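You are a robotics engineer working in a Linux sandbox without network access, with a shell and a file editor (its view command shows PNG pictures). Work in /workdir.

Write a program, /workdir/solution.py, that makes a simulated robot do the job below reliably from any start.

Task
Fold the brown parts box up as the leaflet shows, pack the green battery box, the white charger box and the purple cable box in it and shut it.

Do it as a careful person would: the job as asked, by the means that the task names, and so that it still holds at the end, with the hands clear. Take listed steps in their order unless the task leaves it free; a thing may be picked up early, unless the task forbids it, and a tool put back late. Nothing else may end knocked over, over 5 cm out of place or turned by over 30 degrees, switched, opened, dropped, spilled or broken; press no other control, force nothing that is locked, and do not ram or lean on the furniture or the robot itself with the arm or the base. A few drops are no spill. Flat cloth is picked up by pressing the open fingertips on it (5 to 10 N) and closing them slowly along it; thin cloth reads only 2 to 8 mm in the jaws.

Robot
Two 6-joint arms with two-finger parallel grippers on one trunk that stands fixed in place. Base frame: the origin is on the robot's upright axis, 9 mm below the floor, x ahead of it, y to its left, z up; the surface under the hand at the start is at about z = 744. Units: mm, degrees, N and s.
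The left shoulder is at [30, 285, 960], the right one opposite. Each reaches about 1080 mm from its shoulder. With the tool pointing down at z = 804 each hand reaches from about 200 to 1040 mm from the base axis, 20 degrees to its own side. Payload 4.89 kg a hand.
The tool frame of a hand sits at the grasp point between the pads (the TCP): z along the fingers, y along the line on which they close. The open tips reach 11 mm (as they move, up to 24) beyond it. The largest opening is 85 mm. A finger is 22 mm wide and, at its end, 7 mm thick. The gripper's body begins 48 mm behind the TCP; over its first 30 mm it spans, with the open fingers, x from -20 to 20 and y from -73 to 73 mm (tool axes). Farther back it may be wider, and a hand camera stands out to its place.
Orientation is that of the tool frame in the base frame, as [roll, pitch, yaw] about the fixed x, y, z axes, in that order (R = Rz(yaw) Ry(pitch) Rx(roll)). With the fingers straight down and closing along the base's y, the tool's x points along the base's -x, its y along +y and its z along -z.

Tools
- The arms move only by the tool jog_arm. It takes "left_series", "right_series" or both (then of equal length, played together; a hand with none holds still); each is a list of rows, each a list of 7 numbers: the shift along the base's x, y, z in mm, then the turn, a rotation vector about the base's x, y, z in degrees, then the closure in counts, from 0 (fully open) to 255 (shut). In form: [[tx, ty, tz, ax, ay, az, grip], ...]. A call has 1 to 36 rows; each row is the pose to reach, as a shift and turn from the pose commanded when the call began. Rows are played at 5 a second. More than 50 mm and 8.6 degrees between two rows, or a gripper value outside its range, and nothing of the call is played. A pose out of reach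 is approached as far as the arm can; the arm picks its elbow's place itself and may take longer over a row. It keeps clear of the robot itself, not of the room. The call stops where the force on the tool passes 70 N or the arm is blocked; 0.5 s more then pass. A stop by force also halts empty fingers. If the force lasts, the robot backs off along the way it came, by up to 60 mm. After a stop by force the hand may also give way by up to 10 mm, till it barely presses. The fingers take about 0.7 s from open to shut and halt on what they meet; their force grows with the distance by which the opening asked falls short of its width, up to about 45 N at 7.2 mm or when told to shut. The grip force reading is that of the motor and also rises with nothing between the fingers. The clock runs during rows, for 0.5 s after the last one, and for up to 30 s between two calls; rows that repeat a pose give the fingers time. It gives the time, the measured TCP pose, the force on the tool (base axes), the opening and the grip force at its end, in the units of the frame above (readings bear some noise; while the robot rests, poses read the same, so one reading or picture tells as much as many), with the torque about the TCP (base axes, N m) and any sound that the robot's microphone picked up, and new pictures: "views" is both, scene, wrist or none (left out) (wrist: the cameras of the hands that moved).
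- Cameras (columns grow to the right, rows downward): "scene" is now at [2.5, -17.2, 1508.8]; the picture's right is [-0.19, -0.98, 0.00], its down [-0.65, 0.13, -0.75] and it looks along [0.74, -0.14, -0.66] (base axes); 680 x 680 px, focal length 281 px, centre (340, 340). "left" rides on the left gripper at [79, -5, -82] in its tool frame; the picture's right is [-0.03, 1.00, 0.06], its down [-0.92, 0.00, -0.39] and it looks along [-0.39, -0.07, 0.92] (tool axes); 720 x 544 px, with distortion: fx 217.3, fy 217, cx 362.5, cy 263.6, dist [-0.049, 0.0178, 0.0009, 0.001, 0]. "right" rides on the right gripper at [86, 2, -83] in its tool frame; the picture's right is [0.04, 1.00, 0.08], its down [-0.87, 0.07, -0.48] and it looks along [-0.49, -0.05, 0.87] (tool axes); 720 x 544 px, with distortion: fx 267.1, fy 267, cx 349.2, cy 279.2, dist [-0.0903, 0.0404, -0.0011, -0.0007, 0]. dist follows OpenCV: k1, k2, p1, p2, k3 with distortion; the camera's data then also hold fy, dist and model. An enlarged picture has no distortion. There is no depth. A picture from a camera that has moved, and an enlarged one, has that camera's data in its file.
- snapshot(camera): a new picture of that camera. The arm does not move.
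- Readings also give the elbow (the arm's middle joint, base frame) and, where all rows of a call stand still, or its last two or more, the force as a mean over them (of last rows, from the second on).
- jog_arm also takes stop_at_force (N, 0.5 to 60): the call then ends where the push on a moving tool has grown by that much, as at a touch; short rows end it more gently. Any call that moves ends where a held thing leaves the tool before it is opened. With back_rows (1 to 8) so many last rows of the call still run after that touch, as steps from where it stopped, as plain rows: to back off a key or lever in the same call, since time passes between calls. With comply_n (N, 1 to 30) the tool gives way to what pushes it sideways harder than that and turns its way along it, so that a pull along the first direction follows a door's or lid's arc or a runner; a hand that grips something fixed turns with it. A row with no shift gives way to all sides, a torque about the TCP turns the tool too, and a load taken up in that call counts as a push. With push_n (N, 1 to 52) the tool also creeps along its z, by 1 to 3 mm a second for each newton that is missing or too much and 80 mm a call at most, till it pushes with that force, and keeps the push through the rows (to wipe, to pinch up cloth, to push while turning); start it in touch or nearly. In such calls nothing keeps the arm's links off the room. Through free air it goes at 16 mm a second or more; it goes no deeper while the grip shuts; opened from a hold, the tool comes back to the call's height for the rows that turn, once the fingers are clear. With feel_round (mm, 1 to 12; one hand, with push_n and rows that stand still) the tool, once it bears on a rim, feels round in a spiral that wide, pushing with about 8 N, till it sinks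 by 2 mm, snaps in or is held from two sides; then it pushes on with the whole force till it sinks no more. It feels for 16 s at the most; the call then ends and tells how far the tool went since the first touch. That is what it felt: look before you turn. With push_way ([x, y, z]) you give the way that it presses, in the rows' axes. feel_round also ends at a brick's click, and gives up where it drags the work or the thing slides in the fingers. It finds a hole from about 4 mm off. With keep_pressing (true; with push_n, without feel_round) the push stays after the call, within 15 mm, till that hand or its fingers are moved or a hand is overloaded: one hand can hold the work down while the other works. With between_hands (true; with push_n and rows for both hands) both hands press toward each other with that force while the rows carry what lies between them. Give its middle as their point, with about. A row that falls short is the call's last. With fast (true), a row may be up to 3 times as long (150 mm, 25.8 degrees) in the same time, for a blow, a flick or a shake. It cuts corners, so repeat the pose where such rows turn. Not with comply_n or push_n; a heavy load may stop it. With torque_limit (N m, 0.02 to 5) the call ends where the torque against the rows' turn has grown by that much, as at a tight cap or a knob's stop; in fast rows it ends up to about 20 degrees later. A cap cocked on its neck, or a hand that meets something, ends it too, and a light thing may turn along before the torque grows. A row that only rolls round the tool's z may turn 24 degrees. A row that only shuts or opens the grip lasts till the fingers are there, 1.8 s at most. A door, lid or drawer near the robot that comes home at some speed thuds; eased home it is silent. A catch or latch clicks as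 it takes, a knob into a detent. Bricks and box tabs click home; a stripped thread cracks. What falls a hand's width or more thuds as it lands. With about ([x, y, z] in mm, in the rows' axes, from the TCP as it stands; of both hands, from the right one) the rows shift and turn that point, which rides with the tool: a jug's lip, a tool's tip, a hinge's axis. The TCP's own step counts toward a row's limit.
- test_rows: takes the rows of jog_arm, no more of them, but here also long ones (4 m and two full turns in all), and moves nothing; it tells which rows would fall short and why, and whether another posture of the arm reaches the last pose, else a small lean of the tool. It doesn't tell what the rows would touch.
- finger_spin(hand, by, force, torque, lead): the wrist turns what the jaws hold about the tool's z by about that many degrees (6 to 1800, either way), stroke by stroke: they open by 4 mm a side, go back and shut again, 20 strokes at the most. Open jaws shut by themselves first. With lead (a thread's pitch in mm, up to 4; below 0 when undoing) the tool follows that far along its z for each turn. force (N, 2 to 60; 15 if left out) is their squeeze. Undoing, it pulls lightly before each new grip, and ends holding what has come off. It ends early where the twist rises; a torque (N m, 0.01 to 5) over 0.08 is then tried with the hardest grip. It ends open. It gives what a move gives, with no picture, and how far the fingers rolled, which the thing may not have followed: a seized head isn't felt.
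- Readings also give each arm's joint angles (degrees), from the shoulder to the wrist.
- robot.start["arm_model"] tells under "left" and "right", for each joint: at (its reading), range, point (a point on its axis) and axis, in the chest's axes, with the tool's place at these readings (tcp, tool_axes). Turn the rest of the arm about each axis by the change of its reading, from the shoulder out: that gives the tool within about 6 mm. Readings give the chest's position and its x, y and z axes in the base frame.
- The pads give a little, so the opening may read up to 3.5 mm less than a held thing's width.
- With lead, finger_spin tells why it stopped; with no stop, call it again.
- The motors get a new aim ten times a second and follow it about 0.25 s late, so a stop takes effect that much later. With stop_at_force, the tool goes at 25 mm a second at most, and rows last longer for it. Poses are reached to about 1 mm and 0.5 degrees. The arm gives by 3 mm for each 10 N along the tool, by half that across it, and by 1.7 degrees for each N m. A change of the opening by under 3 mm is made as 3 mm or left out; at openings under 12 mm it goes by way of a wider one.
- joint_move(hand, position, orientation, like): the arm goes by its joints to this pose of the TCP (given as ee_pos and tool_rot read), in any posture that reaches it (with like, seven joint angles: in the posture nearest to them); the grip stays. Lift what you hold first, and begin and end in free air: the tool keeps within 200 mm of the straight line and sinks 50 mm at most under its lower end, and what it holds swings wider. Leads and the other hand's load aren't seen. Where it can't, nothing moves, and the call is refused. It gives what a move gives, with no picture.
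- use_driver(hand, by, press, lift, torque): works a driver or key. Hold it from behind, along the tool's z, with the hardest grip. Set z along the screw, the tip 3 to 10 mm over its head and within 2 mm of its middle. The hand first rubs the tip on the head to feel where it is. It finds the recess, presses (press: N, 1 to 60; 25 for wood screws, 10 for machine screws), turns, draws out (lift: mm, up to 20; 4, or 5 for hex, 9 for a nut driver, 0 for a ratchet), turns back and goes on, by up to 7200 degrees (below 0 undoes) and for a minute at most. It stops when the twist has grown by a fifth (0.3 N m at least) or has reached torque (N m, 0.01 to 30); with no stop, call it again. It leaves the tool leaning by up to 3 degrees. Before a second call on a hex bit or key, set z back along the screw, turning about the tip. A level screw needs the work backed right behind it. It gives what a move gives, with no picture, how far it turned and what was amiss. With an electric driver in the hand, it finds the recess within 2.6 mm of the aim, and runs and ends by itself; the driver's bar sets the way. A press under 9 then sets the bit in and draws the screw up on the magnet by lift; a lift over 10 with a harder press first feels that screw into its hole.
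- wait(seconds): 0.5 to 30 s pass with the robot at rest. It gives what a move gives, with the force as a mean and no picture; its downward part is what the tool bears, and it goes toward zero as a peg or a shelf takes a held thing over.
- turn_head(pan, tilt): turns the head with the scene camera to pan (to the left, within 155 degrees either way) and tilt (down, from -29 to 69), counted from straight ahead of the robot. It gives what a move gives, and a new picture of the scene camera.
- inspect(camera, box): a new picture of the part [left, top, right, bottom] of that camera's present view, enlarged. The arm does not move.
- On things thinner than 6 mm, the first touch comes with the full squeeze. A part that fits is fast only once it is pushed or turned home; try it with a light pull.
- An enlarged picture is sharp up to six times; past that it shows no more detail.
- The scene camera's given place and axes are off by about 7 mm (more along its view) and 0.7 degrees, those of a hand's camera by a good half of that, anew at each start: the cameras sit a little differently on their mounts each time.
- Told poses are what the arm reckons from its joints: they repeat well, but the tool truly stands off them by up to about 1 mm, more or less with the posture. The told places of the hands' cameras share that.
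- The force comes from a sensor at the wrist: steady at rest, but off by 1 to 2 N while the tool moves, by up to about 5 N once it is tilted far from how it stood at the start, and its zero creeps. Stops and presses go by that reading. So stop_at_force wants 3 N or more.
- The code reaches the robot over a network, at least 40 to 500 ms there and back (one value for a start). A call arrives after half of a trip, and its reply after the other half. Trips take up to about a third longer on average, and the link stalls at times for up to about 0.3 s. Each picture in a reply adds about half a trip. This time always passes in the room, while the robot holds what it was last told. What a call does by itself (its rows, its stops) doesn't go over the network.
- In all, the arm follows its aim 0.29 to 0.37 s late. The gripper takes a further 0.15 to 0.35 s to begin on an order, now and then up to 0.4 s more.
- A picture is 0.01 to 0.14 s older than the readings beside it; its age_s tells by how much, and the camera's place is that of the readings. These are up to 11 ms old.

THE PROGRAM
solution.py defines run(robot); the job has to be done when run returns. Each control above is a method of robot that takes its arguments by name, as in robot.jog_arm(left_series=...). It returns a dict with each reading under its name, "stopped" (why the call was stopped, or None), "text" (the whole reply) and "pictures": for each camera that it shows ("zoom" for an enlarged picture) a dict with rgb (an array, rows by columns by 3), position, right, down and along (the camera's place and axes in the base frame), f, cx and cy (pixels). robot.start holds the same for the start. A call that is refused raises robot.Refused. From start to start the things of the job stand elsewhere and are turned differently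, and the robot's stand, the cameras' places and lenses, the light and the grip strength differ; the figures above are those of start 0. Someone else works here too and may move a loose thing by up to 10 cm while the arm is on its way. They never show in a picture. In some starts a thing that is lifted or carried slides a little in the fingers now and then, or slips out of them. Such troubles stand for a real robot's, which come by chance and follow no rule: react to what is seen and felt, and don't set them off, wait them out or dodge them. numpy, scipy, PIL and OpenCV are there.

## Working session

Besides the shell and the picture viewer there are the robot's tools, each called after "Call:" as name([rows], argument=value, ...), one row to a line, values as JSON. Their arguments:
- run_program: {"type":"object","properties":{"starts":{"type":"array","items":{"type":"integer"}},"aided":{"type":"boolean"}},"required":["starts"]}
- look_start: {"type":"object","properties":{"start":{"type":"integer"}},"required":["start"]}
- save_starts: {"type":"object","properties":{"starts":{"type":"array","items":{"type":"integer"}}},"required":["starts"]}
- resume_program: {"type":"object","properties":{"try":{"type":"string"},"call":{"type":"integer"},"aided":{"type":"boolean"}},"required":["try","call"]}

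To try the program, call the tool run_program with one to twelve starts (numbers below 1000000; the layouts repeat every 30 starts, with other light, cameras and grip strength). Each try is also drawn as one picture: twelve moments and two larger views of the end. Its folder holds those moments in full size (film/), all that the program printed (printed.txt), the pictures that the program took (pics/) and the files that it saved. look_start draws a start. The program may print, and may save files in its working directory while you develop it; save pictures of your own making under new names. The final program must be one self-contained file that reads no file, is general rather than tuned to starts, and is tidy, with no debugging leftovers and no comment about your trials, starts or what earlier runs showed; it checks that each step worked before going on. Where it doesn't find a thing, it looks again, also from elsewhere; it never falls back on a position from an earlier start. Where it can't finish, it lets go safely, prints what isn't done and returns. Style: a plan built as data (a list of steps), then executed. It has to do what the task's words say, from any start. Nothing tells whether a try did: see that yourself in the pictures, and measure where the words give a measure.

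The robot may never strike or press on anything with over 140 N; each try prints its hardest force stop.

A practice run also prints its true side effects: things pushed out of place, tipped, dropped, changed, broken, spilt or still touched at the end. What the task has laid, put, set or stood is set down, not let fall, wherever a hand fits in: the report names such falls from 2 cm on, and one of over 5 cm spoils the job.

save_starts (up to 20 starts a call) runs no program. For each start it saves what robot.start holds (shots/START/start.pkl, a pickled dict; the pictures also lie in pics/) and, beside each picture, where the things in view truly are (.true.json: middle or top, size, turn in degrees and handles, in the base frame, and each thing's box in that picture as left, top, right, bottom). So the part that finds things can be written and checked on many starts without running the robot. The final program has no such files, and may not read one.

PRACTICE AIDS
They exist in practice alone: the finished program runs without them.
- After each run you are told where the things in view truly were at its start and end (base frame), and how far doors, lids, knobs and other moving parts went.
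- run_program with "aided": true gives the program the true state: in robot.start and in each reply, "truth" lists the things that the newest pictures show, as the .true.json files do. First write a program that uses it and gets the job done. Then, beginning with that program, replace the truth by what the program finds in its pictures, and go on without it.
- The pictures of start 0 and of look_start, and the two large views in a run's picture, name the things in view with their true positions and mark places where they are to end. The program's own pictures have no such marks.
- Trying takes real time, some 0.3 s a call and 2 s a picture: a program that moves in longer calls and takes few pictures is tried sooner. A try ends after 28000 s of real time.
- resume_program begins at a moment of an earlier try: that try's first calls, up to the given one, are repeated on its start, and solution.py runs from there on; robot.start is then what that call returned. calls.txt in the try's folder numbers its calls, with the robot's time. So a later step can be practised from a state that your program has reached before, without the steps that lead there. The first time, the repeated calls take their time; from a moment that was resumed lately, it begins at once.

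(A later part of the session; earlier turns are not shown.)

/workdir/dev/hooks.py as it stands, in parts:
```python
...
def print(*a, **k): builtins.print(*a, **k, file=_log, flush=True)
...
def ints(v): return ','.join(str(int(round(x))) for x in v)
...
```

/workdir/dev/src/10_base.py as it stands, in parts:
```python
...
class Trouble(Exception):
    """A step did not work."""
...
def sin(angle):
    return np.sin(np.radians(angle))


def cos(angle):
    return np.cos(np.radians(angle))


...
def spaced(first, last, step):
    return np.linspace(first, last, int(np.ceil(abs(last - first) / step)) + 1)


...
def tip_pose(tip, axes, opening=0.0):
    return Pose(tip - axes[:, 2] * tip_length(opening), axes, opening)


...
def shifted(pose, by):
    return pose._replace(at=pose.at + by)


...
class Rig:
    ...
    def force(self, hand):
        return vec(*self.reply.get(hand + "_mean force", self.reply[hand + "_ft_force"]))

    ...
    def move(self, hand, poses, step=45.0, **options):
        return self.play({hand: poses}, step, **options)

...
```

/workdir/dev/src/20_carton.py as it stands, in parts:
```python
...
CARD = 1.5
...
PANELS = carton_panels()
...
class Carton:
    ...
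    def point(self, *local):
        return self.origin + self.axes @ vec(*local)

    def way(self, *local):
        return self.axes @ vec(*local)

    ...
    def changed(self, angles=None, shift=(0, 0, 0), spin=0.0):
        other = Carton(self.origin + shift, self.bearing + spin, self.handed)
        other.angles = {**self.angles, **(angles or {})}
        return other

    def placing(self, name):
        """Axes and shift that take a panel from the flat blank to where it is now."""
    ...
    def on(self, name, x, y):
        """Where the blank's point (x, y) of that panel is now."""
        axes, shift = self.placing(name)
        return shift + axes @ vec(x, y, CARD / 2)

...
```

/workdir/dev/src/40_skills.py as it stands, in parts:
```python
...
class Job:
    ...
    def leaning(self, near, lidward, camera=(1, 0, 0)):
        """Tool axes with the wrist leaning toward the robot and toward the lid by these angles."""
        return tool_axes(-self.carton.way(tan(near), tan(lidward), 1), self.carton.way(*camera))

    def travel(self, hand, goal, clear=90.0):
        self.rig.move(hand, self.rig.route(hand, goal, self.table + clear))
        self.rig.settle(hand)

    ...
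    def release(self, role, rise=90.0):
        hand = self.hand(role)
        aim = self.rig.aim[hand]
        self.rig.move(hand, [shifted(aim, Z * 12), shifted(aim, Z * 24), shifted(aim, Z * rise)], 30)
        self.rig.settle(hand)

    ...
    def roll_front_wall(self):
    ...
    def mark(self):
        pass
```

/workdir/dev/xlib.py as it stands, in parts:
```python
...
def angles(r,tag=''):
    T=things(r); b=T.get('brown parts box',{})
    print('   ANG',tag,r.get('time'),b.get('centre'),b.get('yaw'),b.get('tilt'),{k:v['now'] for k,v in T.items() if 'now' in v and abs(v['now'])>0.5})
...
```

```bash
cd /workdir && cat dev/src/40_skills.py dev/src/50_plan.py dev/hooks.py dev/build.py
```

```text
# ---------------------------------------------------------------- skills

# Edges of the shut fingers, from the fingertips, in the tool's axes.
FINGER_POINTS = np.array([(sx * x, sy * y, -back) for x, y, first in ((11, 7, 0), (7.5, 12, 7))
                          for back in np.arange(first, 45, 0.5) for sx in (-1, 1) for sy in (-1, 1)])


def within(points, outline):
    """How far plane points lie inside a convex outline."""
    edges = np.roll(outline, -1, axis=0) - outline
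    normals = np.column_stack([edges[:, 1], -edges[:, 0]]) / np.hypot(edges[:, 0], edges[:, 1])[:, None]
    normals *= np.sign(np.sum(normals * (outline.mean(0) - outline)[:, :2], axis=1))[:, None]
    return (points[..., :2] @ normals.T - np.sum(normals * outline[:, :2], axis=1)).min(-1)


class Job:
    def __init__(self, robot):
        self.robot = robot
        self.rig = Rig(robot)
        self.carton = None
        self.table = None

    @property
    def front_hand(self):
        return "left" if self.carton.handed > 0 else "right"

    @property
    def back_hand(self):
        return "right" if self.carton.handed > 0 else "left"

    def hand(self, role):
        return self.front_hand if role == "front" else self.back_hand

    def leaning(self, near, lidward, camera=(1, 0, 0)):
        """Tool axes with the wrist leaning toward the robot and toward the lid by these angles."""
        return tool_axes(-self.carton.way(tan(near), tan(lidward), 1), self.carton.way(*camera))

    def travel(self, hand, goal, clear=90.0):
        self.rig.move(hand, self.rig.route(hand, goal, self.table + clear))
        self.rig.settle(hand)

    def park(self, role):
        hand = self.hand(role)
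        s = -1 if role == "front" else 1
        self.travel(hand, tip_pose(self.carton.point(120, s * 300, 200), self.leaning(0, s * 15)), 120)

    def press_pose(self, x, y, axes):
        return tip_pose(self.carton.point(x, y, CARD + tip_extent(axes, Z)), axes)

    def hold(self, role, x, y, lean, force=22.0, clear=90.0, start=12.0):
        hand = self.hand(role)
        pose = self.press_pose(x, y, self.leaning(*lean))
        self.travel(hand, shifted(pose, Z * start), clear)
        zero = self.rig.force(hand)[2]
        self.rig.move(hand, [shifted(pose, -Z * force / 3)], 6)
        for _ in range(4):
            lack = force - (self.rig.force(hand)[2] - zero)
            if abs(lack) < 0.25 * force:
                return
            self.rig.move(hand, [shifted(self.rig.aim[hand], -Z * np.clip(lack / 2.5, -6, 6))], 6)
        raise Trouble("the hand does not come to bear on the card")

    def release(self, role, rise=90.0):
        hand = self.hand(role)
        aim = self.rig.aim[hand]
        self.rig.move(hand, [shifted(aim, Z * 12), shifted(aim, Z * 24), shifted(aim, Z * rise)], 30)
        self.rig.settle(hand)

    def pushing(self, carton, name, x, y, axes, bite=11.0):
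        """Pose in which the shut fingers bear on a panel's outside at its edge point (x, y)."""
        placed = carton.placing(name)[0]
        out, normal = placed @ PANELS[name].outward, placed[:, 2]
        up = -axes[:, 2]
        if up @ normal > 0:
            along, above = unit([up @ out, up @ normal])
            out, normal = along * out + above * normal, along * normal - above * out
        return tip_pose(carton.on(name, x, y) - bite * out - normal * (CARD / 2 + tip_extent(axes, normal)), axes)

    def above_table(self, pose, gap=2.0):
        low = tip_of(pose)[2] - tip_extent(pose.axes, Z)
        return shifted(pose, Z * max(0, self.table + gap - low))

    def drag(self, goal):
        spots = {"front": (30, -110), "back": (30, 200)}
        leans = {"front": (15, -15), "back": (15, 15)}
        paths = {}
        for role in spots:
            self.hold(role, *spots[role], leans[role], force=7)
        now = self.carton
        spin = wrap(goal.bearing - now.bearing)
        count = int((norm(goal.origin - now.origin) + abs(spin) * 3.5) / 8) + 1
        for role in spots:
            aim = self.rig.aim[self.hand(role)]
            paths[self.hand(role)] = [
                Pose(now.origin + (goal.origin - now.origin) * s + turn(Z, spin * s) @ (aim.at - now.origin),
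                     turn(Z, spin * s) @ aim.axes, 0) for s in np.linspace(0, 1, count + 1)[1:]]
        self.rig.play(paths)
        self.rig.play({h: [shifted(self.rig.aim[h], Z * 10), shifted(self.rig.aim[h], Z * 90)] for h in HANDS})

    def break_far_side(self):
        c, hand = self.carton, self.back_hand
        self.hold("front", -122, -20, (0, -30), 32)
        axes = self.leaning(50, 15)
        crease = c.point(-100.9, 45, CARD / 2)
        under = self.pushing(c, "near side", 153.3, 45, axes, 13)
        arc = [shifted(under, c.way(cos(a) - 1, 0, sin(a)) * 254.2) for a in spaced(0, 42, 3)]
        self.travel(hand, shifted(under, c.way(25, 0, -6)))
        self.rig.move(hand, [shifted(under, -Z * 6), *arc], 15)
        self.mark()
        self.rig.move(hand, [*arc[::-1], shifted(under, -Z * 6)], 15)
        self.release("front", 60)
        c.angles["far side"] = 17

    def sweep(self, role, name, x, y, lean, to, first=None, bite=11.0, gap=2.0):
        c, hand = self.carton, self.hand(role)
        axes = self.leaning(*lean)
        first = c.angles[name] if first is None else first
        path = [self.pushing(c.changed({name: a}), name, x, y, axes, bite) for a in spaced(first, to, 6)]
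        if gap is not None:
            path = [self.above_table(p, gap) for p in path]
        out = c.placing(PANELS[name].parent)[0] @ PANELS[name].outward
        entry = shifted(path[0], out * 14)
        if norm(self.rig.aim[hand].at - path[0].at) > 20:
            self.travel(hand, entry)
        back = [p for p, a in zip(path, spaced(first, to, 6)) if a > set_after(to) - 12][::-2]
        self.rig.move(hand, [*path, path[-1], path[-1]], 8)
        self.mark()
        self.rig.move(hand, [*back, shifted(back[-1], out * 6)], 12)
        c.angles[name] = set_after(to)

    def fold_ear(self, role, name, lean, to):
        c, hand = self.carton, self.hand(role)
        axes = self.leaning(*lean)
        s, e = np.sign(PANELS[name].crease[:2])
        path = []
        angles = spaced(-20, to, 8)
        for a in angles:
            bent = c.changed({name: a})
            normal = bent.placing(name)[0][:, 2]
            stand = CARD / 2 + tip_extent(axes, normal) + 24 * max(0, -axes[:, 2] @ normal)
            path.append(tip_pose(bent.on(name, s * 128, e * 117) - normal * stand, axes))
        self.travel(hand, path[0])
        self.rig.move(hand, [*path, path[-1], path[-1]], 10)
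        self.mark()
        back = [p for p, a in zip(path, angles) if a > set_after(to) - 15][::-2]
        self.rig.move(hand, back, 16)
        c.angles[name] = set_after(to)

    def bearing_on(self, carton, name, x, y, axes):
        """Pose with the fingertips behind a panel's point (x, y) and the fingers touching the panel."""
        placed = carton.placing(name)[0]
        points = FINGER_POINTS @ axes.T @ placed
        under = within(points + (x, y, 0), PANELS[name].outline) > 0
        return tip_pose(carton.on(name, x, y) - placed[:, 2] * (CARD / 2 + points[under, 2].max()), axes)

    def lift_end(self, role, name, creases, xs, y, lean, to):
        """Raises a panel by its end that hangs over the table's edge."""
        c, hand = self.carton, self.hand(role)
        axes = self.leaning(*lean)
        angles = spaced(0, to, 5)
        path = [self.bearing_on(c.changed(dict.fromkeys(creases, a / len(creases))), name,
                                np.interp(a, (25, 80), xs), y, axes) for a in angles]
        self.travel(hand, shifted(path[0], c.way(28, 0, -5)))
        self.rig.move(hand, [shifted(path[0], -Z * 5), *path, path[-1], path[-1]], 12)
        self.mark()
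        kept = set_after(to / len(creases))
        back = [p for p, a in zip(path, angles) if a > kept * len(creases) - 14][::-2]
        self.rig.move(hand, [*back, shifted(back[-1], c.way(35 + xs[0] - xs[1], 0, 0))], 20)
        c.angles.update(dict.fromkeys(creases, kept))

    def roll_front_wall(self):
        c, hand = self.carton, self.front_hand
        wide = 39.0

        def jaws(angle, lean, depth, opening):
            """The outer pad lies against the front wall's upper edge, this far from its tip."""
            axes = self.leaning(0, -lean)
            edge = c.changed({"front wall": angle}).on("front wall", 0, -131.7)
            return tip_pose(edge + axes[:, 2] * depth + c.way(0, cos(lean), sin(lean)) * (opening / 2 - 1), axes, opening)

        rise = [jaws(a, np.interp(a, (45, 90), (42, 32)), np.interp(a, (45, 80), (4, 10)), wide) for a in spaced(45, 90, 4)]
        self.travel(hand, shifted(rise[0], c.way(0, -45, 0)), 120)
        self.rig.move(hand, rise, 8)
        self.mark()
        self.rig.move(hand, [jaws(90, lean, np.interp(lean, (0, 32), (16, 10)), wide) for lean in spaced(32, 0, 4)])
        self.mark()
        self.rig.move(hand, [jaws(90, 0, 26, wide)], 4)
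        self.mark()
        for opening, depth in ((30, 33), (21, 38), (13, 40)):
            self.rig.move(hand, [jaws(90, 0, depth, opening)], 3)
            self.mark()
        self.rig.move(hand, [jaws(90, 0, 40, 6.5)._replace(opening=0)] * 4, 3)
        self.mark()
        self.rig.move(hand, [jaws(90, 0, 40, 6.5)._replace(opening=24)] * 4, 3)
        self.release("front")
        c.angles.update({"front wall": 90, "wall top": 90, "inner wall": 90, "near side": 90, "far side": 90,
                         "near front ear": 90, "far front ear": 90})

    def mark(self):
        pass


# ---------------------------------------------------------------- the plan

LIDWARD = (0, 1, 0)
PLAN = [
    ("survey", lambda j: j.survey()),
    ("drag", lambda j: j.bring()),
    ("break far", lambda j: j.break_far_side()),
    ("hold", lambda j: (j.locate(), j.hold("front", 0, -35, (10, -30)))),
    ("near side", lambda j: j.sweep("back", "near side", 153.3, 45, (50, 15), 156, gap=None)),
    ("far side", lambda j: j.sweep("back", "far side", -153.3, 50, (0, 28), 156)),
    ("swap", lambda j: (j.release("front"), j.park("front"), j.hold("back", 0, 20, (10, 35, LIDWARD)), j.locate())),
    ("near front ear", lambda j: j.fold_ear("front", "near front ear", (0, -15), 140)),
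    ("far front ear", lambda j: (j.fold_ear("front", "far front ear", (10, -15), 140), j.park("front"))),
    ("crease", lambda j: (j.hold("back", -10, -102, (10, 38, LIDWARD), 26, 15),
                          j.lift_end("front", "inner wall", ("wall top", "inner wall"), (90, 70), -174, (45, -30), 122))),
    ("lift front", lambda j: (j.hold("back", 0, 5, (10, 38, LIDWARD), 26, 15),
                              j.lift_end("front", "front wall", ("front wall",), (94, 78), -120, (45, -30), 94))),
    ("roll", lambda j: (j.locate(), j.roll_front_wall())),
]

# ======================= DEV HOOKS
import builtins, pickle, base64, traceback, time
np.set_printoptions(precision=1, suppress=True, linewidth=220)
_log = open('log.txt', 'w')
def print(*a, **k): builtins.print(*a, **k, file=_log, flush=True)
class Counting:
    def __init__(s, r, n): s._r = r; s.n = n; s.start = r.start; s.Refused = r.Refused
    def __getattr__(s, k):
        f = getattr(s._r, k)
        def call(**kw):
            s.n += 1; r = f(**kw)
            for key in r:
                if key not in KNOWN and 'joints allow' not in key and 'mean force' not in key and 'times; it' not in key: print('   NOTE', s.n, key, r[key])
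            if r.get('stopped') and 'stop_at_force' not in kw: print('   STOP', s.n, r['stopped'])
            return r
        return call
KNOWN = set('stopped text time pictures truth arm_model'.split() + ['chest position', 'chest axes', 'head pan, tilt'] + [h + '_' + k for h in HANDS for k in ('ee_pos', 'tool_rot', 'ft_force', 'ft_torque', 'grip_width', 'finger_force', 'joint angles', 'elbow')])
def ints(v): return ','.join(str(int(round(x))) for x in v)
def truth_of(r): return {x['name'].replace('brown parts box ', ''): x for x in r.get('truth', [])}
def dev_name(job, k):
    a, b = ('near', 'far') if job.carton.handed > 0 else ('far', 'near')
    return k.replace('right', a).replace('left', b).replace('lid wing', 'wing').replace('lid flap', 'flap')
def dev_shot(job, half=260, centre=(0, 70, 30)):
    c = job.scene; d = job.carton.point(*centre) - c['position']; z = d @ c['along']
    u, v, h = d @ c['right'] / z * c['f'] + c['cx'], d @ c['down'] / z * c['f'] + c['cy'], half / z * c['f']
    return job.robot.inspect(camera='scene', box=[int(u - h), int(v - h), int(u + h), int(v + h)])
def dev_mark(job, tag='  mark'):
    if not MARKS or job.carton is None: return
    T = truth_of(dev_shot(job))
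    for h in MARKS[1:]: T.update(truth_of(job.robot.snapshot(camera=job.hand(h))))
    b = T.get('brown parts box'); c = job.carton
    off = c.local(vec(*b['centre'])) if b else None
    print(tag, job.robot.n, f"t{job.rig.reply['time']:.0f}", 'off', b and ints([*(off - (0, 0, .8)), wrap(b['yaw'] + 90 - c.bearing), b['tilt']]), 'Ff', ints(job.rig.force(job.front_hand) @ c.axes), 'Fb', ints(job.rig.force(job.back_hand) @ c.axes), f'w{job.rig.opening(job.front_hand):.1f}',
          ' '.join(f"{''.join(w[0] for w in dev_name(job, k).split()) if ' ' in dev_name(job, k) else dev_name(job, k)}={v['now']:.0f}" for k, v in sorted(T.items()) if 'now' in v and abs(v['now']) > 1.5))
    return T
def dev_locate(job, T=None):
    T = T or truth_of(dev_shot(job, 330))
    b = T['brown parts box']; bearing = b['yaw'] + 90
    if job.carton is None:
        job.carton = Carton([*b['centre'][:2], job.table], bearing, 1 if sin(bearing) < 0 else -1)
    job.carton.origin[:2] = b['centre'][:2]; job.carton.bearing = bearing
    for k, v in T.items():
        if 'now' in v: job.carton.angles[dev_name(job, k)] = v['now']
def dev_survey(job):
    T = truth_of(job.robot.start); job.table = T['brown parts box']['foot_top_z'][0] + 0.2; job.T0 = T
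    job.scene = {k: v for k, v in job.robot.start['pictures']['scene'].items() if k != 'rgb'}
    dev_locate(job, T)
def dev_bring(job):
    goal = Carton([607 + 74, 20, job.table], -88, 1)
    for _ in range(3):
        job.drag(goal); dev_locate(job); print('drag err', job.carton.origin - goal.origin, wrap(job.carton.bearing - goal.bearing))
        if norm(job.carton.origin - goal.origin) < 5 and abs(wrap(job.carton.bearing - goal.bearing)) < 1.5: break
Job.mark = dev_mark
if TRUTH: Job.locate = dev_locate; Job.survey = dev_survey; Job.bring = dev_bring
def run(robot):
    first = 0
    if STATE:
        first, n, d, rd = pickle.loads(base64.b64decode(STATE)); robot = Counting(robot, n)
        job = Job.__new__(Job); job.__dict__.update(thaw(d)); job.rig = Rig.__new__(Rig); job.rig.__dict__.update(thaw(rd)); job.robot = job.rig.robot = robot
    else:
        robot = Counting(robot, 0); job = Job(robot)
    for i in range(first, len(PLAN)):
        name = PLAN[i][0]
        try: PLAN[i][1](job)
        except Exception: print(traceback.format_exc()[-700:]); print(job.rig.reply['text'][-400:]); dev_mark(job, 'FAIL'); return
        dev_mark(job, f'[{i} {name}]')
        pickle.dump((i + 1, robot.n, freeze({k: v for k, v in job.__dict__.items() if k not in ('robot', 'rig')}), freeze({k: ({a: b for a, b in v.items() if a != 'pictures'} if k == 'reply' else v) for k, v in job.rig.__dict__.items() if k != 'robot'})), open(f'state{i}.pkl', 'wb'))
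        if name == STOP: break
def freeze(o):
    if isinstance(o, tuple) and hasattr(o, '_fields'): return ('__nt', type(o).__name__, [freeze(v) for v in o])
    if isinstance(o, dict): return {k: freeze(v) for k, v in o.items()}
    if isinstance(o, list): return [freeze(v) for v in o]
    if type(o).__name__ in globals() and hasattr(o, '__dict__'): return ('__ob', type(o).__name__, freeze({k: v for k, v in o.__dict__.items() if k not in ('robot', 'rig')}))
    return o
def thaw(o):
    if isinstance(o, tuple) and len(o) == 3 and isinstance(o[0], str) and o[0] == '__nt': return globals()[o[1]](*[thaw(v) for v in o[2]])
    if isinstance(o, tuple) and len(o) == 3 and isinstance(o[0], str) and o[0] == '__ob':
        c = globals()[o[1]]; x = c.__new__(c); x.__dict__.update(thaw(o[2])); return x
    if isinstance(o, dict): return {k: thaw(v) for k, v in o.items()}
    if isinstance(o, list): return [thaw(v) for v in o]
    return o
#!/usr/bin/env python3
"""build.py [--final] [--resume RUN STEP] [--stop NAME] [--marks scene,front,back|none] [--truth] [--extra file]"""
import argparse,glob,base64,pickle
a=argparse.ArgumentParser(); a.add_argument('--final',action='store_true'); a.add_argument('--truth',action='store_true'); a.add_argument('--resume',nargs=2); a.add_argument('--stop'); a.add_argument('--marks',default='scene'); a.add_argument('--extra')
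a=a.parse_args()
s=''.join(open(f).read() for f in sorted(glob.glob('/workdir/dev/src/*.py')))
if not a.final:
    st=None
    if a.resume:
        d=glob.glob(f'/workdir/runs/{a.resume[0]}*')[0]; raw=open(f'{d}/state{a.resume[1]}.pkl','rb').read(); st=base64.b64encode(raw).decode()
        print('resume',d.split('/')[-1],'call',pickle.loads(raw)[1])
    s+=f"\nSTATE={st!r}\nSTOP={a.stop!r}\nTRUTH={a.truth}\nMARKS={[] if a.marks=='none' else a.marks.split(',')}\n"+open('/workdir/dev/hooks.py').read()
    if a.extra: s+=open(a.extra).read()
compile(s,'solution.py','exec'); open('/workdir/solution.py','w').write(s)
```

```bash
cd /workdir && dev/log && ls runs/013_start0 runs/013_start0/pics && cat dev/mont.py
```

```text
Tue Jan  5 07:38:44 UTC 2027
runs/013_start0
  mark 26 t48 off -25,0,67,0,41 Ff 6,-1,29 Fb 0,0,-1 w0.0 bw=14 fs=41 ns=5
[2 break far] 29 t55 off 0,0,0,0,0 Ff -2,1,0 Fb 0,0,1 w0.0 fs=13
[3 hold] 34 t62 off 0,0,0,0,0 Ff 2,0,20 Fb 0,0,0 w0.0 fs=13
  mark 36 t70 off 0,0,0,0,0 Ff 1,0,20 Fb 7,2,8 w0.0 fs=13 nbe=-18 nfe=-18 ns=146
[4 near side] 38 t73 off 0,0,0,0,0 Ff 1,1,20 Fb 0,1,0 w0.0 fs=13 nbe=-6 nfe=-6 ns=79
  mark 41 t84 off 0,0,0,0,0 Ff 1,0,20 Fb -9,0,6 w0.0 fbe=-28 ffe=-28 fs=150 nfe=-6 ns=79
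[5 far side] 43 t88 off 0,0,0,0,0 Ff 1,1,20 Fb 0,0,0 w0.0 fbe=-11 ffe=-11 fs=81 nbe=-6 nfe=-6 ns=79
[6 swap] 50 t101 off 0,0,0,0,0 Ff -1,0,0 Fb 5,0,20 w0.0 fbe=-11 ffe=-11 fs=81 nbe=-6 nfe=-6 ns=79
  mark 53 t111 off -1,0,0,0,0 Ff -1,0,0 Fb 3,0,20 w0.0 fbe=-11 ffe=-11 fs=81 nbe=-6 nfe=138 ns=76
[7 near front ear] 55 t114 off -1,0,0,0,0 Ff -1,1,0 Fb 3,0,20 w0.0 fbe=-11 ffe=-11 fs=81 nbe=-6 nfe=79 ns=74
  mark 58 t123 off 0,2,0,1,0 Ff -1,0,1 Fb 5,4,22 w0.0 fbe=-11 ffe=135 fs=78 nbe=-6 nfe=74 ns=74
[8 far front ear] 61 t129 off 0,2,0,1,0 Ff -1,0,0 Fb 3,4,22 w0.0 fbe=-11 ffe=74 fs=76 nbe=-6 nfe=74 ns=74
  mark 67 t146 off -1,2,0,1,0 Ff -2,0,2 Fb 5,1,25 w0.0 iw=11 fbe=-11 ffe=74 fs=76 nbe=-6 nfe=74 ns=74 wt=101
[9 crease] 69 t150 off -1,2,0,1,0 Ff -2,2,1 Fb 4,1,24 w0.0 fbe=-11 ffe=74 fs=76 nbe=-6 nfe=74 ns=74 wt=53
  mark 75 t164 off -1,3,0,1,0 Ff -1,0,0 Fb 4,0,26 w0.0 fw=87 fbe=-11 ffe=98 fs=73 nbe=-6 nfe=99 ns=71 wt=48
[10 lift front] 77 t168 off -1,3,0,1,0 Ff -2,2,1 Fb 4,0,26 w0.0 fw=44 fbe=-11 ffe=74 fs=73 nbe=-6 nfe=75 ns=71 wt=48
  mark 81 t178 off 0,0,0,0,0 Ff -2,-1,1 Fb 4,0,25 w38.8 fw=96 iw=3 fbe=-11 ffe=119 fs=78 nbe=-6 nfe=120 ns=77 wt=61
  mark 83 t182 off 0,0,0,0,0 Ff 8,9,34 Fb 1,-1,24 w41.6 fw=94 iw=28 fbe=-11 ffe=125 fs=83 nbe=-6 nfe=125 ns=83 wt=55
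  mark 85 t184 off 0,0,0,0,0 Ff 11,4,51 Fb -1,-1,23 w43.0 fw=94 iw=27 fbe=-11 ffe=126 fs=84 nbe=-6 nfe=126 ns=84 wt=58
  mark 87 t187 off 0,0,0,0,0 Ff 14,7,68 Fb -2,-2,22 w32.9 fw=93 iw=29 fbe=-10 ffe=126 fs=85 nbe=-6 nfe=126 ns=85 wt=58
   NOTE 88 stops so far 1, the hardest at 76 N
   NOTE 88 stopped in row 2 (left hand) the force on the tool passed its limit at 76 N (the readings are from after the stop); the commanded pose is now the measured one
   STOP 88 stopped in row 2 (left hand): the force on the tool passed its limit at 76 N (the readings are from after the stop); the commanded pose is now the measured one
                               ~~~~~~~~~~~~~~~~~^^
  File "solution.py", line 552, in roll_front_wall
    self.rig.move(hand, [jaws(90, 0, depth, opening)], 3)
    ~~~~~~~~~~~~~^^^^^^^^^^^^^^^^^^^^^^^^^^^^^^^^^^^^^^^^
  File "solution.py", line 249, in move
    return self.play({hand: poses}, step, **options)
           ~~~~~~~~~^^^^^^^^^^^^^^^^^^^^^^^^^^^^^^^^
  File "solution.py", line 240, in play
    raise Trouble(f"a move of the {' and '.join(rows)} hand fell short: {why}")
<run_path>.Trouble: a move of the left hand fell short: stopped in row 2 (left hand): the force on the tool passed its limit at 76 N (the readings are from after the stop); the commanded pose is now the measured one

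9]
left joints allow a turn about the tool's z of: [190.0, -150.0]
chest position: [-0.4, -0.0, 960.0]
chest axes: [[1.0, 0.0, 0.0004], [0.0, 1.0, 0.0], [-0.0004, 0.0, 1.0]]
head pan, tilt: [-11.0, 41.5]
stops so far: 1, the hardest at 76 N
stopped in row 2 (left hand): the force on the tool passed its limit at 76 N (the readings are from after the stop); the commanded pose is now the measured one
FAIL 89 t189 off -1,1,0,0,0 Ff 2,-3,8 Fb 3,3,6 w20.6 fw=93 iw=17 fbe=-10 ffe=124 fs=85 nbe=-6 nfe=124 ns=85 wt=68
runs/013_start0:
calls.txt
film
film.png
log.txt
pics
printed.txt
solution.py
state10.pkl
state2.pkl
state3.pkl
state4.pkl
state5.pkl
state6.pkl
state7.pkl
state8.pkl
state9.pkl

runs/013_start0/pics:
026_zoom.json
026_zoom.png
034_zoom.json
034_zoom.png
038_zoom.json
038_zoom.png
039_zoom.json
039_zoom.png
044_zoom.json
044_zoom.png
047_zoom.json
047_zoom.png
049_zoom.json
049_zoom.png
054_zoom.json
054_zoom.png
056_zoom.json
056_zoom.png
064_zoom.json
064_zoom.png
065_zoom.json
065_zoom.png
070_zoom.json
070_zoom.png
072_zoom.json
072_zoom.png
076_zoom.json
076_zoom.png
080_zoom.json
080_zoom.png
088_zoom.json
088_zoom.png
090_zoom.json
090_zoom.png
098_zoom.json
098_zoom.png
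100_zoom.json
100_zoom.png
101_zoom.json
101_zoom.png
105_zoom.json
105_zoom.png
107_zoom.json
107_zoom.png
109_zoom.json
109_zoom.png
111_zoom.json
111_zoom.png
114_zoom.json
114_zoom.png
import sys,glob
from PIL import Image,ImageDraw
# usage: mont.py run pattern-or-indices size cols
run=sys.argv[1]
d=sorted(glob.glob('/workdir/runs/*'))[-1] if run=='-' else glob.glob(f'/workdir/runs/{run}*')[0]
fs=sorted(glob.glob(d+'/'+sys.argv[2]))
if len(sys.argv)>3 and sys.argv[3]!='-': fs=[fs[int(i)] for i in sys.argv[3].split(',')]
w=int(sys.argv[4]) if len(sys.argv)>4 else 400
c=int(sys.argv[5]) if len(sys.argv)>5 else min(len(fs),1200//w)
ims=[]
for f in fs:
    im=Image.open(f).convert('RGB'); im=im.resize((w,int(im.height*w/im.width)),Image.LANCZOS)
    im=im.point(lambda v:int(255*(v/255)**0.75)); ImageDraw.Draw(im).text((3,3),f.split('/')[-1][:-4],fill=(255,255,0)); ims.append(im)
h=max(i.height for i in ims)
W=Image.new('RGB',(w*c,h*((len(ims)+c-1)//c)))
for i,im in enumerate(ims): W.paste(im,((i%c)*w,(i//c)*h))
W.save('/workdir/dev/v.png'); print(d,len(fs),W.size)
```

View /workdir/dev/leaf.png

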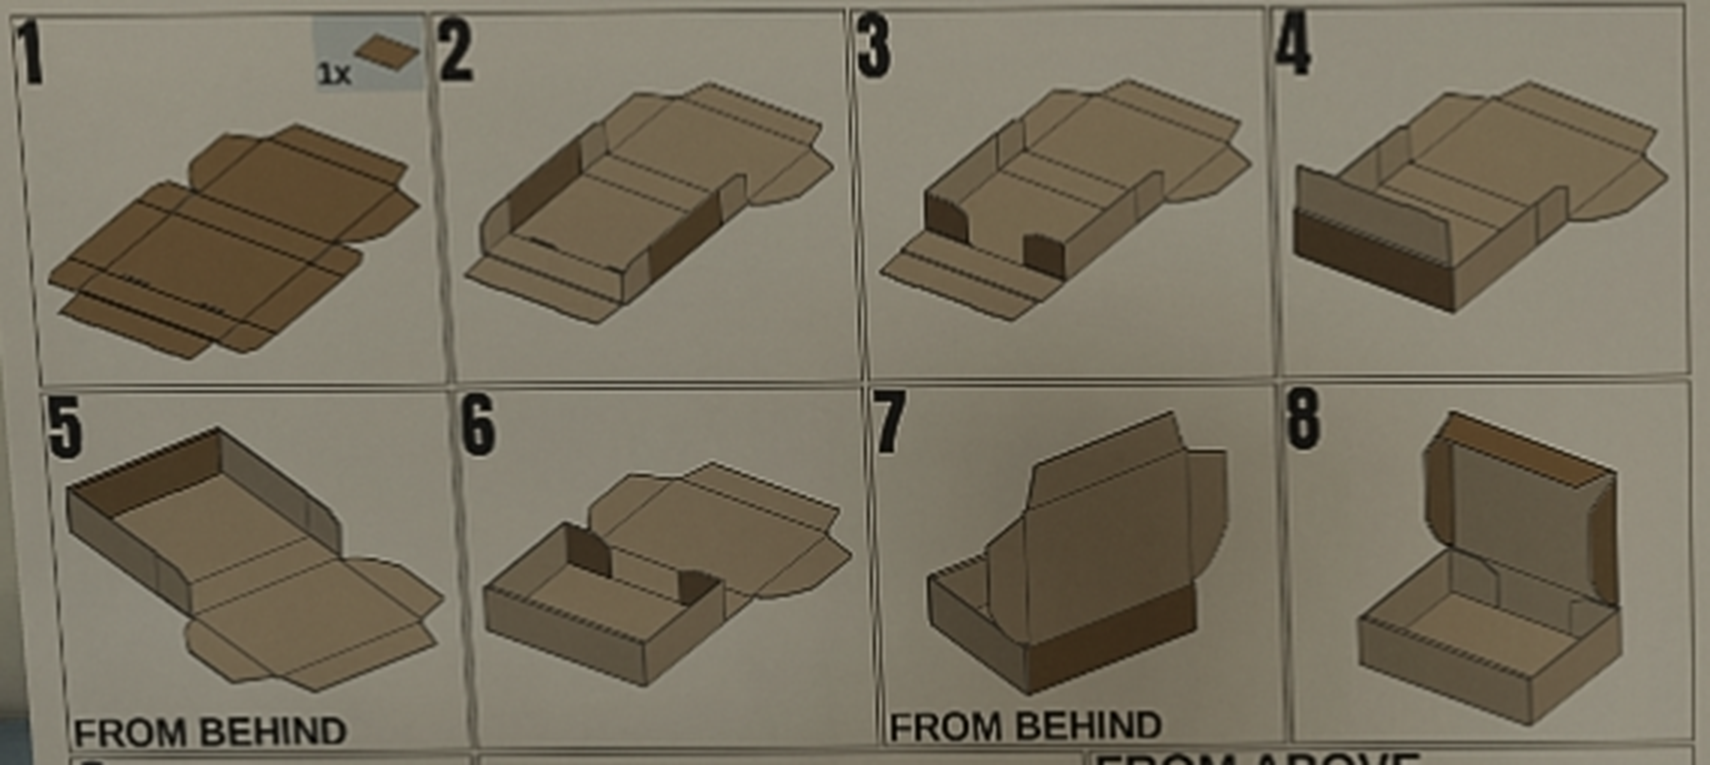

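```bash
cd /workdir && python3 dev/mont.py 013 'pics/*zoom.png' 15,16,17,18,20,21,22,24 400 4
```

```text
/workdir/runs/013_start0 8 (1600, 800)
```

View /workdir/dev/v.png

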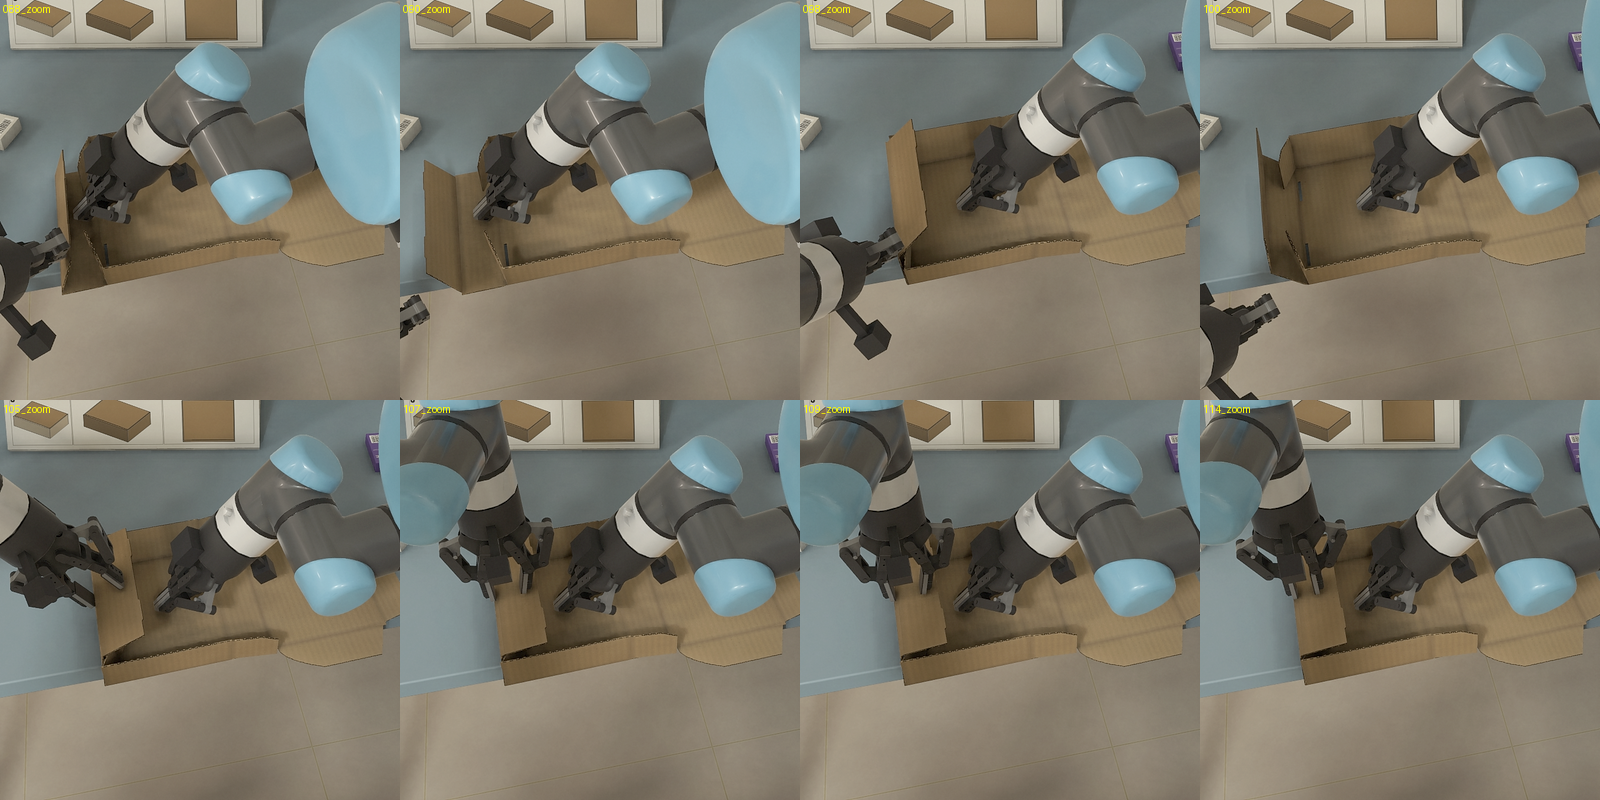

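```bash
cd /workdir && python3 - <<'E'
import re
p='dev/hooks.py'; s=open(p).read()
s=s.replace("for k, v in sorted(T.items()) if 'now' in v and abs(v['now']) > 1.5))\n","for k, v in sorted(T.items()) if 'now' in v and abs(v['now'] - SHOWN.get(k, 0)) > .9 and not SHOWN.update({k: v['now']})))\n")
s=s.replace("def ints(v)","SHOWN = {}\ndef ints(v)")
open(p,'w').write(s)
p='dev/src/40_skills.py'; s=open(p).read()
a=s.index("    def roll_front_wall"); b=s.index("    def mark")
s=s[:a]+'''    def roll_front_wall(self):
        c, hand = self.carton, self.front_hand
        wide = 39.0

        def jaws(angle, lean, depth, opening=wide):
            """The outer pad's tip lies against the front wall, this far below its upper edge."""
            wall = c.changed({"front wall": angle})
            touch = wall.on("front wall", 0, depth - 131.7) - wall.placing("front wall")[0][:, 2] * CARD / 2
            return tip_pose(touch + c.way(0, cos(lean), sin(lean)) * opening / 2, self.leaning(0, -lean), opening)

        rise = [jaws(a, 52, 6) for a in spaced(45, 82, 4)]
        self.travel(hand, shifted(rise[0], c.way(0, -45, 0)), 120)
        self.rig.move(hand, rise, 8)
        self.mark()
        for angle, lean, depth in ((82, 40, 7), (82, 30, 8), (83, 22, 8), (85, 15, 8), (87, 10, 9), (89, 5, 10), (90, 0, 13), (90, 0, 19), (90, 0, 26)):
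            self.rig.move(hand, [jaws(angle, lean, depth)], 4)
            self.mark()
            if self.rig.force(hand)[2] > 25:
                raise Trouble("jam")
        for opening, depth in ((30, 33), (21, 38), (13, 40)):
            self.rig.move(hand, [jaws(90, 0, depth, opening)], 3)
            self.mark()
        self.rig.move(hand, [jaws(90, 0, 40, 6.5)._replace(opening=0)] * 4, 3)
        self.mark()
        self.rig.move(hand, [jaws(90, 0, 40, 6.5)._replace(opening=24)] * 4, 3)
        self.release("front")
        c.angles.update({"front wall": 90, "wall top": 90, "inner wall": 90, "near side": 90, "far side": 90,
                         "near front ear": 90, "far front ear": 90})

'''+s[b:]
open(p,'w').write(s)
E
python3 dev/build.py --truth --resume 013 10
```

```text
resume 013_start0 call 77
```

Call:
resume_program(try="013_start0", call=77, aided=true)

```text
start 0: the program ran to its end; ended at 198 s after 21 calls; force stops 0; side effects: order is still touched; order front is still touched; order inner is still touched; picture: runs/014_start0/film.png
truly, at the start (base frame, mm): brown parts box middle [780.0, -43.0, 745.0], turned -168.0 degrees; green battery box middle [773.0, -473.0, 753.0], turned 139.0 degrees; brown parts box inside top [780.0, -44.0, 746.0], turned -168.0 degrees; white charger box middle [879.0, 243.0, 756.0], turned -28.0 degrees; purple cable box middle [957.0, -370.0, 754.0], turned 86.0 degrees; brown parts box right front ear middle [634.0, 35.0, 745.0], turned to -0.0 degrees (shut 90.0, open 0.0); brown parts box inner wall middle [746.0, 116.0, 745.0], turned to -0.0 degrees (shut 90.0, open 0.0); brown parts box wall top middle [752.0, 89.0, 745.0], turned to -0.0 degrees (shut 90.0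, open 0.0); brown parts box right lid wing middle [708.0, -274.0, 745.0], turned to 0.0 degrees (shut 90.0, open 0.0); brown parts box front wall middle [758.0, 61.0, 745.0], turned to -0.0 degrees (shut 90.0, open 0.0); brown parts box right side middle [655.0, -69.0, 745.0], turned to 0.0 degrees (shut 90.0, open 0.0); brown parts box lid flap middle [843.0, -342.0, 745.0], turned to 0.0 degrees (shut 90.0, open 0.0); brown parts box right back ear middle [677.0, -172.0, 745.0], turned to 0.0 degrees (shut 90.0, open 0.0); brown parts box lid middle [823.0, -246.0, 745.0], turned to 0.0 degrees (shut 90.0, open 0.0)
truly, at the end (base frame, mm): brown parts box middle [686.0, 17.0, 745.0], turned -176.0 degrees; green battery box middle [773.0, -473.0, 753.0], turned 139.0 degrees; brown parts box inside top [686.0, 16.0, 746.0], turned -176.0 degrees; white charger box middle [879.0, 243.0, 756.0], turned -28.0 degrees; purple cable box middle [957.0, -370.0, 754.0], turned 86.0 degrees; brown parts box inner wall middle [682.0, 66.0, 794.0], turned to 22.0 degrees (shut 90.0, open 0.0); brown parts box wall top middle [680.0, 93.0, 798.0], turned to 75.9 degrees (shut 90.0, open 0.0); brown parts box front wall middle [680.0, 96.0, 771.0], turned to 91.0 degrees (shut 90.0, open 0.0); brown parts box right front ear middle [607.0, 74.0, 770.0], turned to 120.0 degrees (shut 90.0, open 0.0); brown parts box left front ear middle [755.0, 87.0, 770.0], turned to 115.0 degrees (shut 90.0, open 0.0); brown parts box back wall middle [693.0, -88.0, 745.0], turned to 0.0 degrees (shut 90.0, open 0.0); brown parts box right side middle [586.0, 10.0, 771.0], turned to 91.6 degrees (shut 90.0, open 0.0); brown parts box left side middle [786.0, 24.0, 771.0], turned to 91.1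 degrees (shut 90.0, open 0.0); brown parts box right back ear middle [590.0, -95.0, 771.0], turned to -5.8 degrees (shut 90.0, open 0.0); brown parts box left back ear middle [798.0, -80.0, 771.0], turned to -10.5 degrees (shut 90.0, open 0.0); brown parts box lid middle [700.0, -190.0, 745.0], turned to -0.0 degrees (shut 90.0, open 0.0)
truly, parts that move: brown parts box right front ear turns from 90 (shut) to 0 (open) degrees: -0 at the start, -18.5 to 138.1 on the way, 120 at the end; brown parts box inner wall turns from 90 (shut) to 0 (open) degrees: -0 at the start, -0 to 22 on the way, 22 at the end; brown parts box wall top turns from 90 (shut) to 0 (open) degrees: -0 at the start, -0 to 100.7 on the way, 75.9 at the end; brown parts box right lid wing turns from 90 (shut) to 0 (open) degrees: 0 at the start, 0 to 0.1 on the way, 0.1 at the end; brown parts box front wall turns from 90 (shut) to 0 (open) degrees: -0 at the start, -0 to 91 on the way, 91 at the end; brown parts box right side turns from 90 (shut) to 0 (open) degrees: 0 at the start, 0 to 146.4 on the way, 91.6 at the end; brown parts box lid flap turns from 90 (shut) to 0 (open) degrees: 0 at the start, 0 to 0 on the way, 0 at the end; brown parts box right back ear turns from 90 (shut) to 0 (open) degrees: 0 at the start, -18.5 to 0 on the way, -5.8 at the end
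```

```bash
cd /workdir && dev/log
```

```text
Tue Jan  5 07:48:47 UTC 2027
runs/014_start0
  mark 81 t178 off 0,0,0,0,0 Ff -3,0,0 Fb 3,0,25 w39.2 fw=81 iw=2 fbe=-10 ffe=91 fs=73 nbe=-6 nfe=92 ns=71 wt=54
  mark 83 t181 off 0,0,0,0,0 Ff 0,0,2 Fb 3,0,25 w39.2 iw=3 ffe=98 fs=75 nfe=100 ns=73 wt=66
  mark 85 t183 off 0,0,0,0,0 Ff 0,0,3 Fb 3,0,25 w39.2 fw=83 iw=5 ffe=104 fs=79 nfe=108 ns=78 wt=74
  mark 87 t185 off 0,0,0,0,0 Ff 0,0,4 Fb 2,0,25 w39.2 fw=86 iw=6 ffe=109 fs=83 nfe=113 ns=82 wt=77
  mark 89 t187 off 0,0,0,0,0 Ff 0,0,4 Fb 2,-1,25 w39.2 fw=88 ffe=112 fs=86 nfe=117 ns=86 wt=81
  mark 91 t189 off 0,0,0,0,0 Ff 0,1,5 Fb 2,-1,25 w39.2 fw=91 iw=7 ffe=115 fs=89 nfe=121 ns=89 wt=84
  mark 93 t191 off 0,0,0,0,0 Ff 1,1,11 Fb 1,-1,25 w39.5 iw=10 ns=90 wt=83
  mark 95 t194 off 0,0,0,0,0 Ff 4,-2,17 Fb 1,0,24 w41.6 iw=17 fs=91 ns=92 wt=79
  mark 97 t196 off -1,0,0,0,0 Ff 8,-2,30 Fb 0,-1,24 w41.6 iw=20 wt=77
Traceback (most recent call last):
  File "solution.py", line 655, in run
    try: PLAN[i][1](job)
         ~~~~~~~~~~^^^^^
  File "solution.py", line 583, in <lambda>
    ("roll", lambda j: (j.locate(), j.roll_front_wall())),
                                    ~~~~~~~~~~~~~~~~~^^
  File "solution.py", line 551, in roll_front_wall
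    raise Trouble("jam")
<run_path>.Trouble: jam

-0.2, 0.5, 23.5]
right_ft_torque: [0.03, 0.0, -0.02]
right_grip_width: 0.0
right_finger_force: 35.5
right_joint angles: [12.4, 48.0, 0.0, 96.2, 161.9, 54.1, -78.6]
right_elbow: [366.9, -345.1, 1245.1]
left joints allow a turn about the tool's z of: [190.0, -150.0]
chest position: [-1.1, 0.1, 960.1]
chest axes: [[1.0, 0.0, 0.0014], [0.0, 1.0, 0.0], [-0.0014, 0.0, 1.0]]
head pan, tilt: [-11.0, 41.5]
FAIL 98 t196 off -1,0,0,0,0 Ff 8,-2,30 Fb 0,-1,24 w41.6 iw=21
```

```bash
cd /workdir && python3 - <<'E'
p='dev/hooks.py'; s=open(p).read()
s=s.replace("except Exception: print(traceback.format_exc()[-700:]); print(job.rig.reply['text'][-400:]); dev_mark","except Exception as e: print(repr(e) if isinstance(e, Trouble) else traceback.format_exc()[-700:]); dev_mark")
open(p,'w').write(s)
p='dev/src/40_skills.py'; s=open(p).read()
a=s.index("    def roll_front_wall"); b=s.index("    def mark")
s=s[:a]+'''    def grip(self, hand, opening):
        self.rig.move(hand, [self.rig.aim[hand]._replace(opening=opening)] * 2)

    def pinch_side(self, role, name, y, lean, camera):
        c, hand = self.carton, self.hand(role)
        x = PANELS[name].crease[0]
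        pose = tip_pose(c.point(x, y, 32), self.leaning(0, lean, camera))
        self.travel(hand, shifted(pose, c.way(np.sign(x) * 6, 0, 0))._replace(opening=46))
        self.rig.move(hand, [pose] * 6)

    def unpinch(self, role):
        self.grip(self.hand(role), 46)
        self.release(role, 60)

    def roll_front_wall(self):
        c, hand = self.carton, self.front_hand
        wide = 39.0

        def jaws(angle, lean, depth, opening=wide):
            """The outer pad's tip lies against the front wall, this far below its upper edge."""
            wall = c.changed({"front wall": angle})
            touch = wall.on("front wall", 0, depth - 131.7) - wall.placing("front wall")[0][:, 2] * CARD / 2
            return tip_pose(touch + c.way(0, cos(lean), sin(lean)) * opening / 2, self.leaning(0, -lean), opening)

        self.release("back")
        self.pinch_side("back", "far side", 30, 25, (0, 1, 0))
        self.mark()
        rise = [jaws(a, 52, 6) for a in spaced(45, 84, 4)]
        self.travel(hand, shifted(rise[0], c.way(0, -45, 0)), 120)
        self.rig.move(hand, rise, 8)
        self.mark()
        self.rig.move(hand, [jaws(*p) for p in ((84, 45, 6), (85, 38, 7), (86, 30, 8), (87, 22, 8), (88, 15, 8))], 6)
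        self.mark()
        self.unpinch("back")
        self.mark()
        self.pinch_side("back", "near side", 30, 25, (0, 1, 0))
        self.mark()
        for angle, lean, depth in ((89, 5, 10), (90, 0, 16), (90, 0, 26)):
            self.rig.move(hand, [jaws(angle, lean, depth)], 4)
            self.mark()
            if self.rig.force(hand)[2] > 25:
                raise Trouble("jam")
        for opening, depth in ((30, 33), (21, 38), (13, 40)):
            self.rig.move(hand, [jaws(90, 0, depth, opening)], 3)
            self.mark()
        self.rig.move(hand, [jaws(90, 0, 40, 6.5)._replace(opening=0)] * 4, 3)
        self.mark()
        self.rig.move(hand, [jaws(90, 0, 40, 6.5)._replace(opening=24)] * 4, 3)
        self.release("front")
        c.angles.update({"front wall": 90, "wall top": 90, "inner wall": 90, "near side": 90, "far side": 90,
                         "near front ear": 90, "far front ear": 90})

'''+s[b:]
open(p,'w').write(s)
E
python3 dev/build.py --truth --resume 013 10
```

```text
resume 013_start0 call 77
```

Call:
resume_program(try="013_start0", call=77, aided=true)

```text
start 0: the program ran to its end; ended at 226 s after 35 calls; force stops 0; side effects: order right side is still touched; order hangs over the edge; picture: runs/015_start0/film.png
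truly, at the start (base frame, mm): brown parts box middle [780.0, -43.0, 745.0], turned -168.0 degrees; green battery box middle [773.0, -473.0, 753.0], turned 139.0 degrees; brown parts box inside top [780.0, -44.0, 746.0], turned -168.0 degrees; white charger box middle [879.0, 243.0, 756.0], turned -28.0 degrees; purple cable box middle [957.0, -370.0, 754.0], turned 86.0 degrees; brown parts box right front ear middle [634.0, 35.0, 745.0], turned to -0.0 degrees (shut 90.0, open 0.0); brown parts box inner wall middle [746.0, 116.0, 745.0], turned to -0.0 degrees (shut 90.0, open 0.0); brown parts box wall top middle [752.0, 89.0, 745.0], turned to -0.0 degrees (shut 90.0, open 0.0); brown parts box right lid wing middle [708.0, -274.0, 745.0], turned to 0.0 degrees (shut 90.0, open 0.0); brown parts box front wall middle [758.0, 61.0, 745.0], turned to -0.0 degrees (shut 90.0, open 0.0); brown parts box right side middle [655.0, -69.0, 745.0], turned to 0.0 degrees (shut 90.0, open 0.0); brown parts box lid flap middle [843.0, -342.0, 745.0], turned to 0.0 degrees (shut 90.0, open 0.0); brown parts box right back ear middle [677.0, -172.0, 745.0], turned to 0.0 degrees (shut 90.0, open 0.0); brown parts box lid middle [823.0, -246.0, 745.0], turned to 0.0 degrees (shut 90.0, open 0.0)
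truly, at the end (base frame, mm): brown parts box middle [685.0, 16.0, 745.0], turned -176.0 degrees; green battery box middle [773.0, -473.0, 753.0], turned 139.0 degrees; brown parts box inside top [685.0, 15.0, 746.0], turned -176.0 degrees; white charger box middle [879.0, 243.0, 756.0], turned -28.0 degrees; purple cable box middle [957.0, -370.0, 754.0], turned 86.0 degrees; brown parts box right side middle [585.0, 10.0, 771.0], turned to 90.2 degrees (shut 90.0, open 0.0); brown parts box right back ear middle [588.0, -95.0, 771.0], turned to -5.8 degrees (shut 90.0, open 0.0); brown parts box wall top middle [680.0, 94.0, 798.0], turned to 77.2 degrees (shut 90.0, open 0.0); brown parts box inner wall middle [681.0, 88.0, 773.0], turned to 95.9 degrees (shut 90.0, open 0.0); brown parts box front wall middle [680.0, 96.0, 771.0], turned to 89.3 degrees (shut 90.0, open 0.0); brown parts box right front ear middle [609.0, 89.0, 771.0], turned to 89.6 degrees (shut 90.0, open 0.0); brown parts box left front ear middle [752.0, 98.0, 771.0], turned to 89.6 degrees (shut 90.0, open 0.0); brown parts box back wall middle [692.0, -89.0, 745.0], turned to -0.0 degrees (shut 90.0, open 0.0); brown parts box left side middle [786.0, 22.0, 771.0], turned to 89.8 degrees (shut 90.0, open 0.0); brown parts box right lid wing middle [581.0, -202.0, 745.0], turned to 0.1 degrees (shut 90.0, open 0.0); brown parts box lid middle [698.0, -191.0, 745.0], turned to 0.0 degrees (shut 90.0, open 0.0)
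truly, parts that move: brown parts box right front ear turns from 90 (shut) to 0 (open) degrees: -0 at the start, -0 to 115.3 on the way, 89.6 at the end; brown parts box inner wall turns from 90 (shut) to 0 (open) degrees: -0 at the start, -0 to 96.4 on the way, 95.9 at the end; brown parts box wall top turns from 90 (shut) to 0 (open) degrees: -0 at the start, -0 to 103.1 on the way, 77.2 at the end; brown parts box right lid wing turns from 90 (shut) to 0 (open) degrees: 0 at the start, 0 to 0.1 on the way, 0.1 at the end; brown parts box front wall turns from 90 (shut) to 0 (open) degrees: -0 at the start, -0 to 90.5 on the way, 89.3 at the end; brown parts box right side turns from 90 (shut) to 0 (open) degrees: 0 at the start, 0 to 90.4 on the way, 90.2 at the end; brown parts box lid flap turns from 90 (shut) to 0 (open) degrees: 0 at the start, 0 to 0 on the way, 0 at the end; brown parts box right back ear turns from 90 (shut) to 0 (open) degrees: 0 at the start, -5.8 to 0 on the way, -5.8 at the end
```

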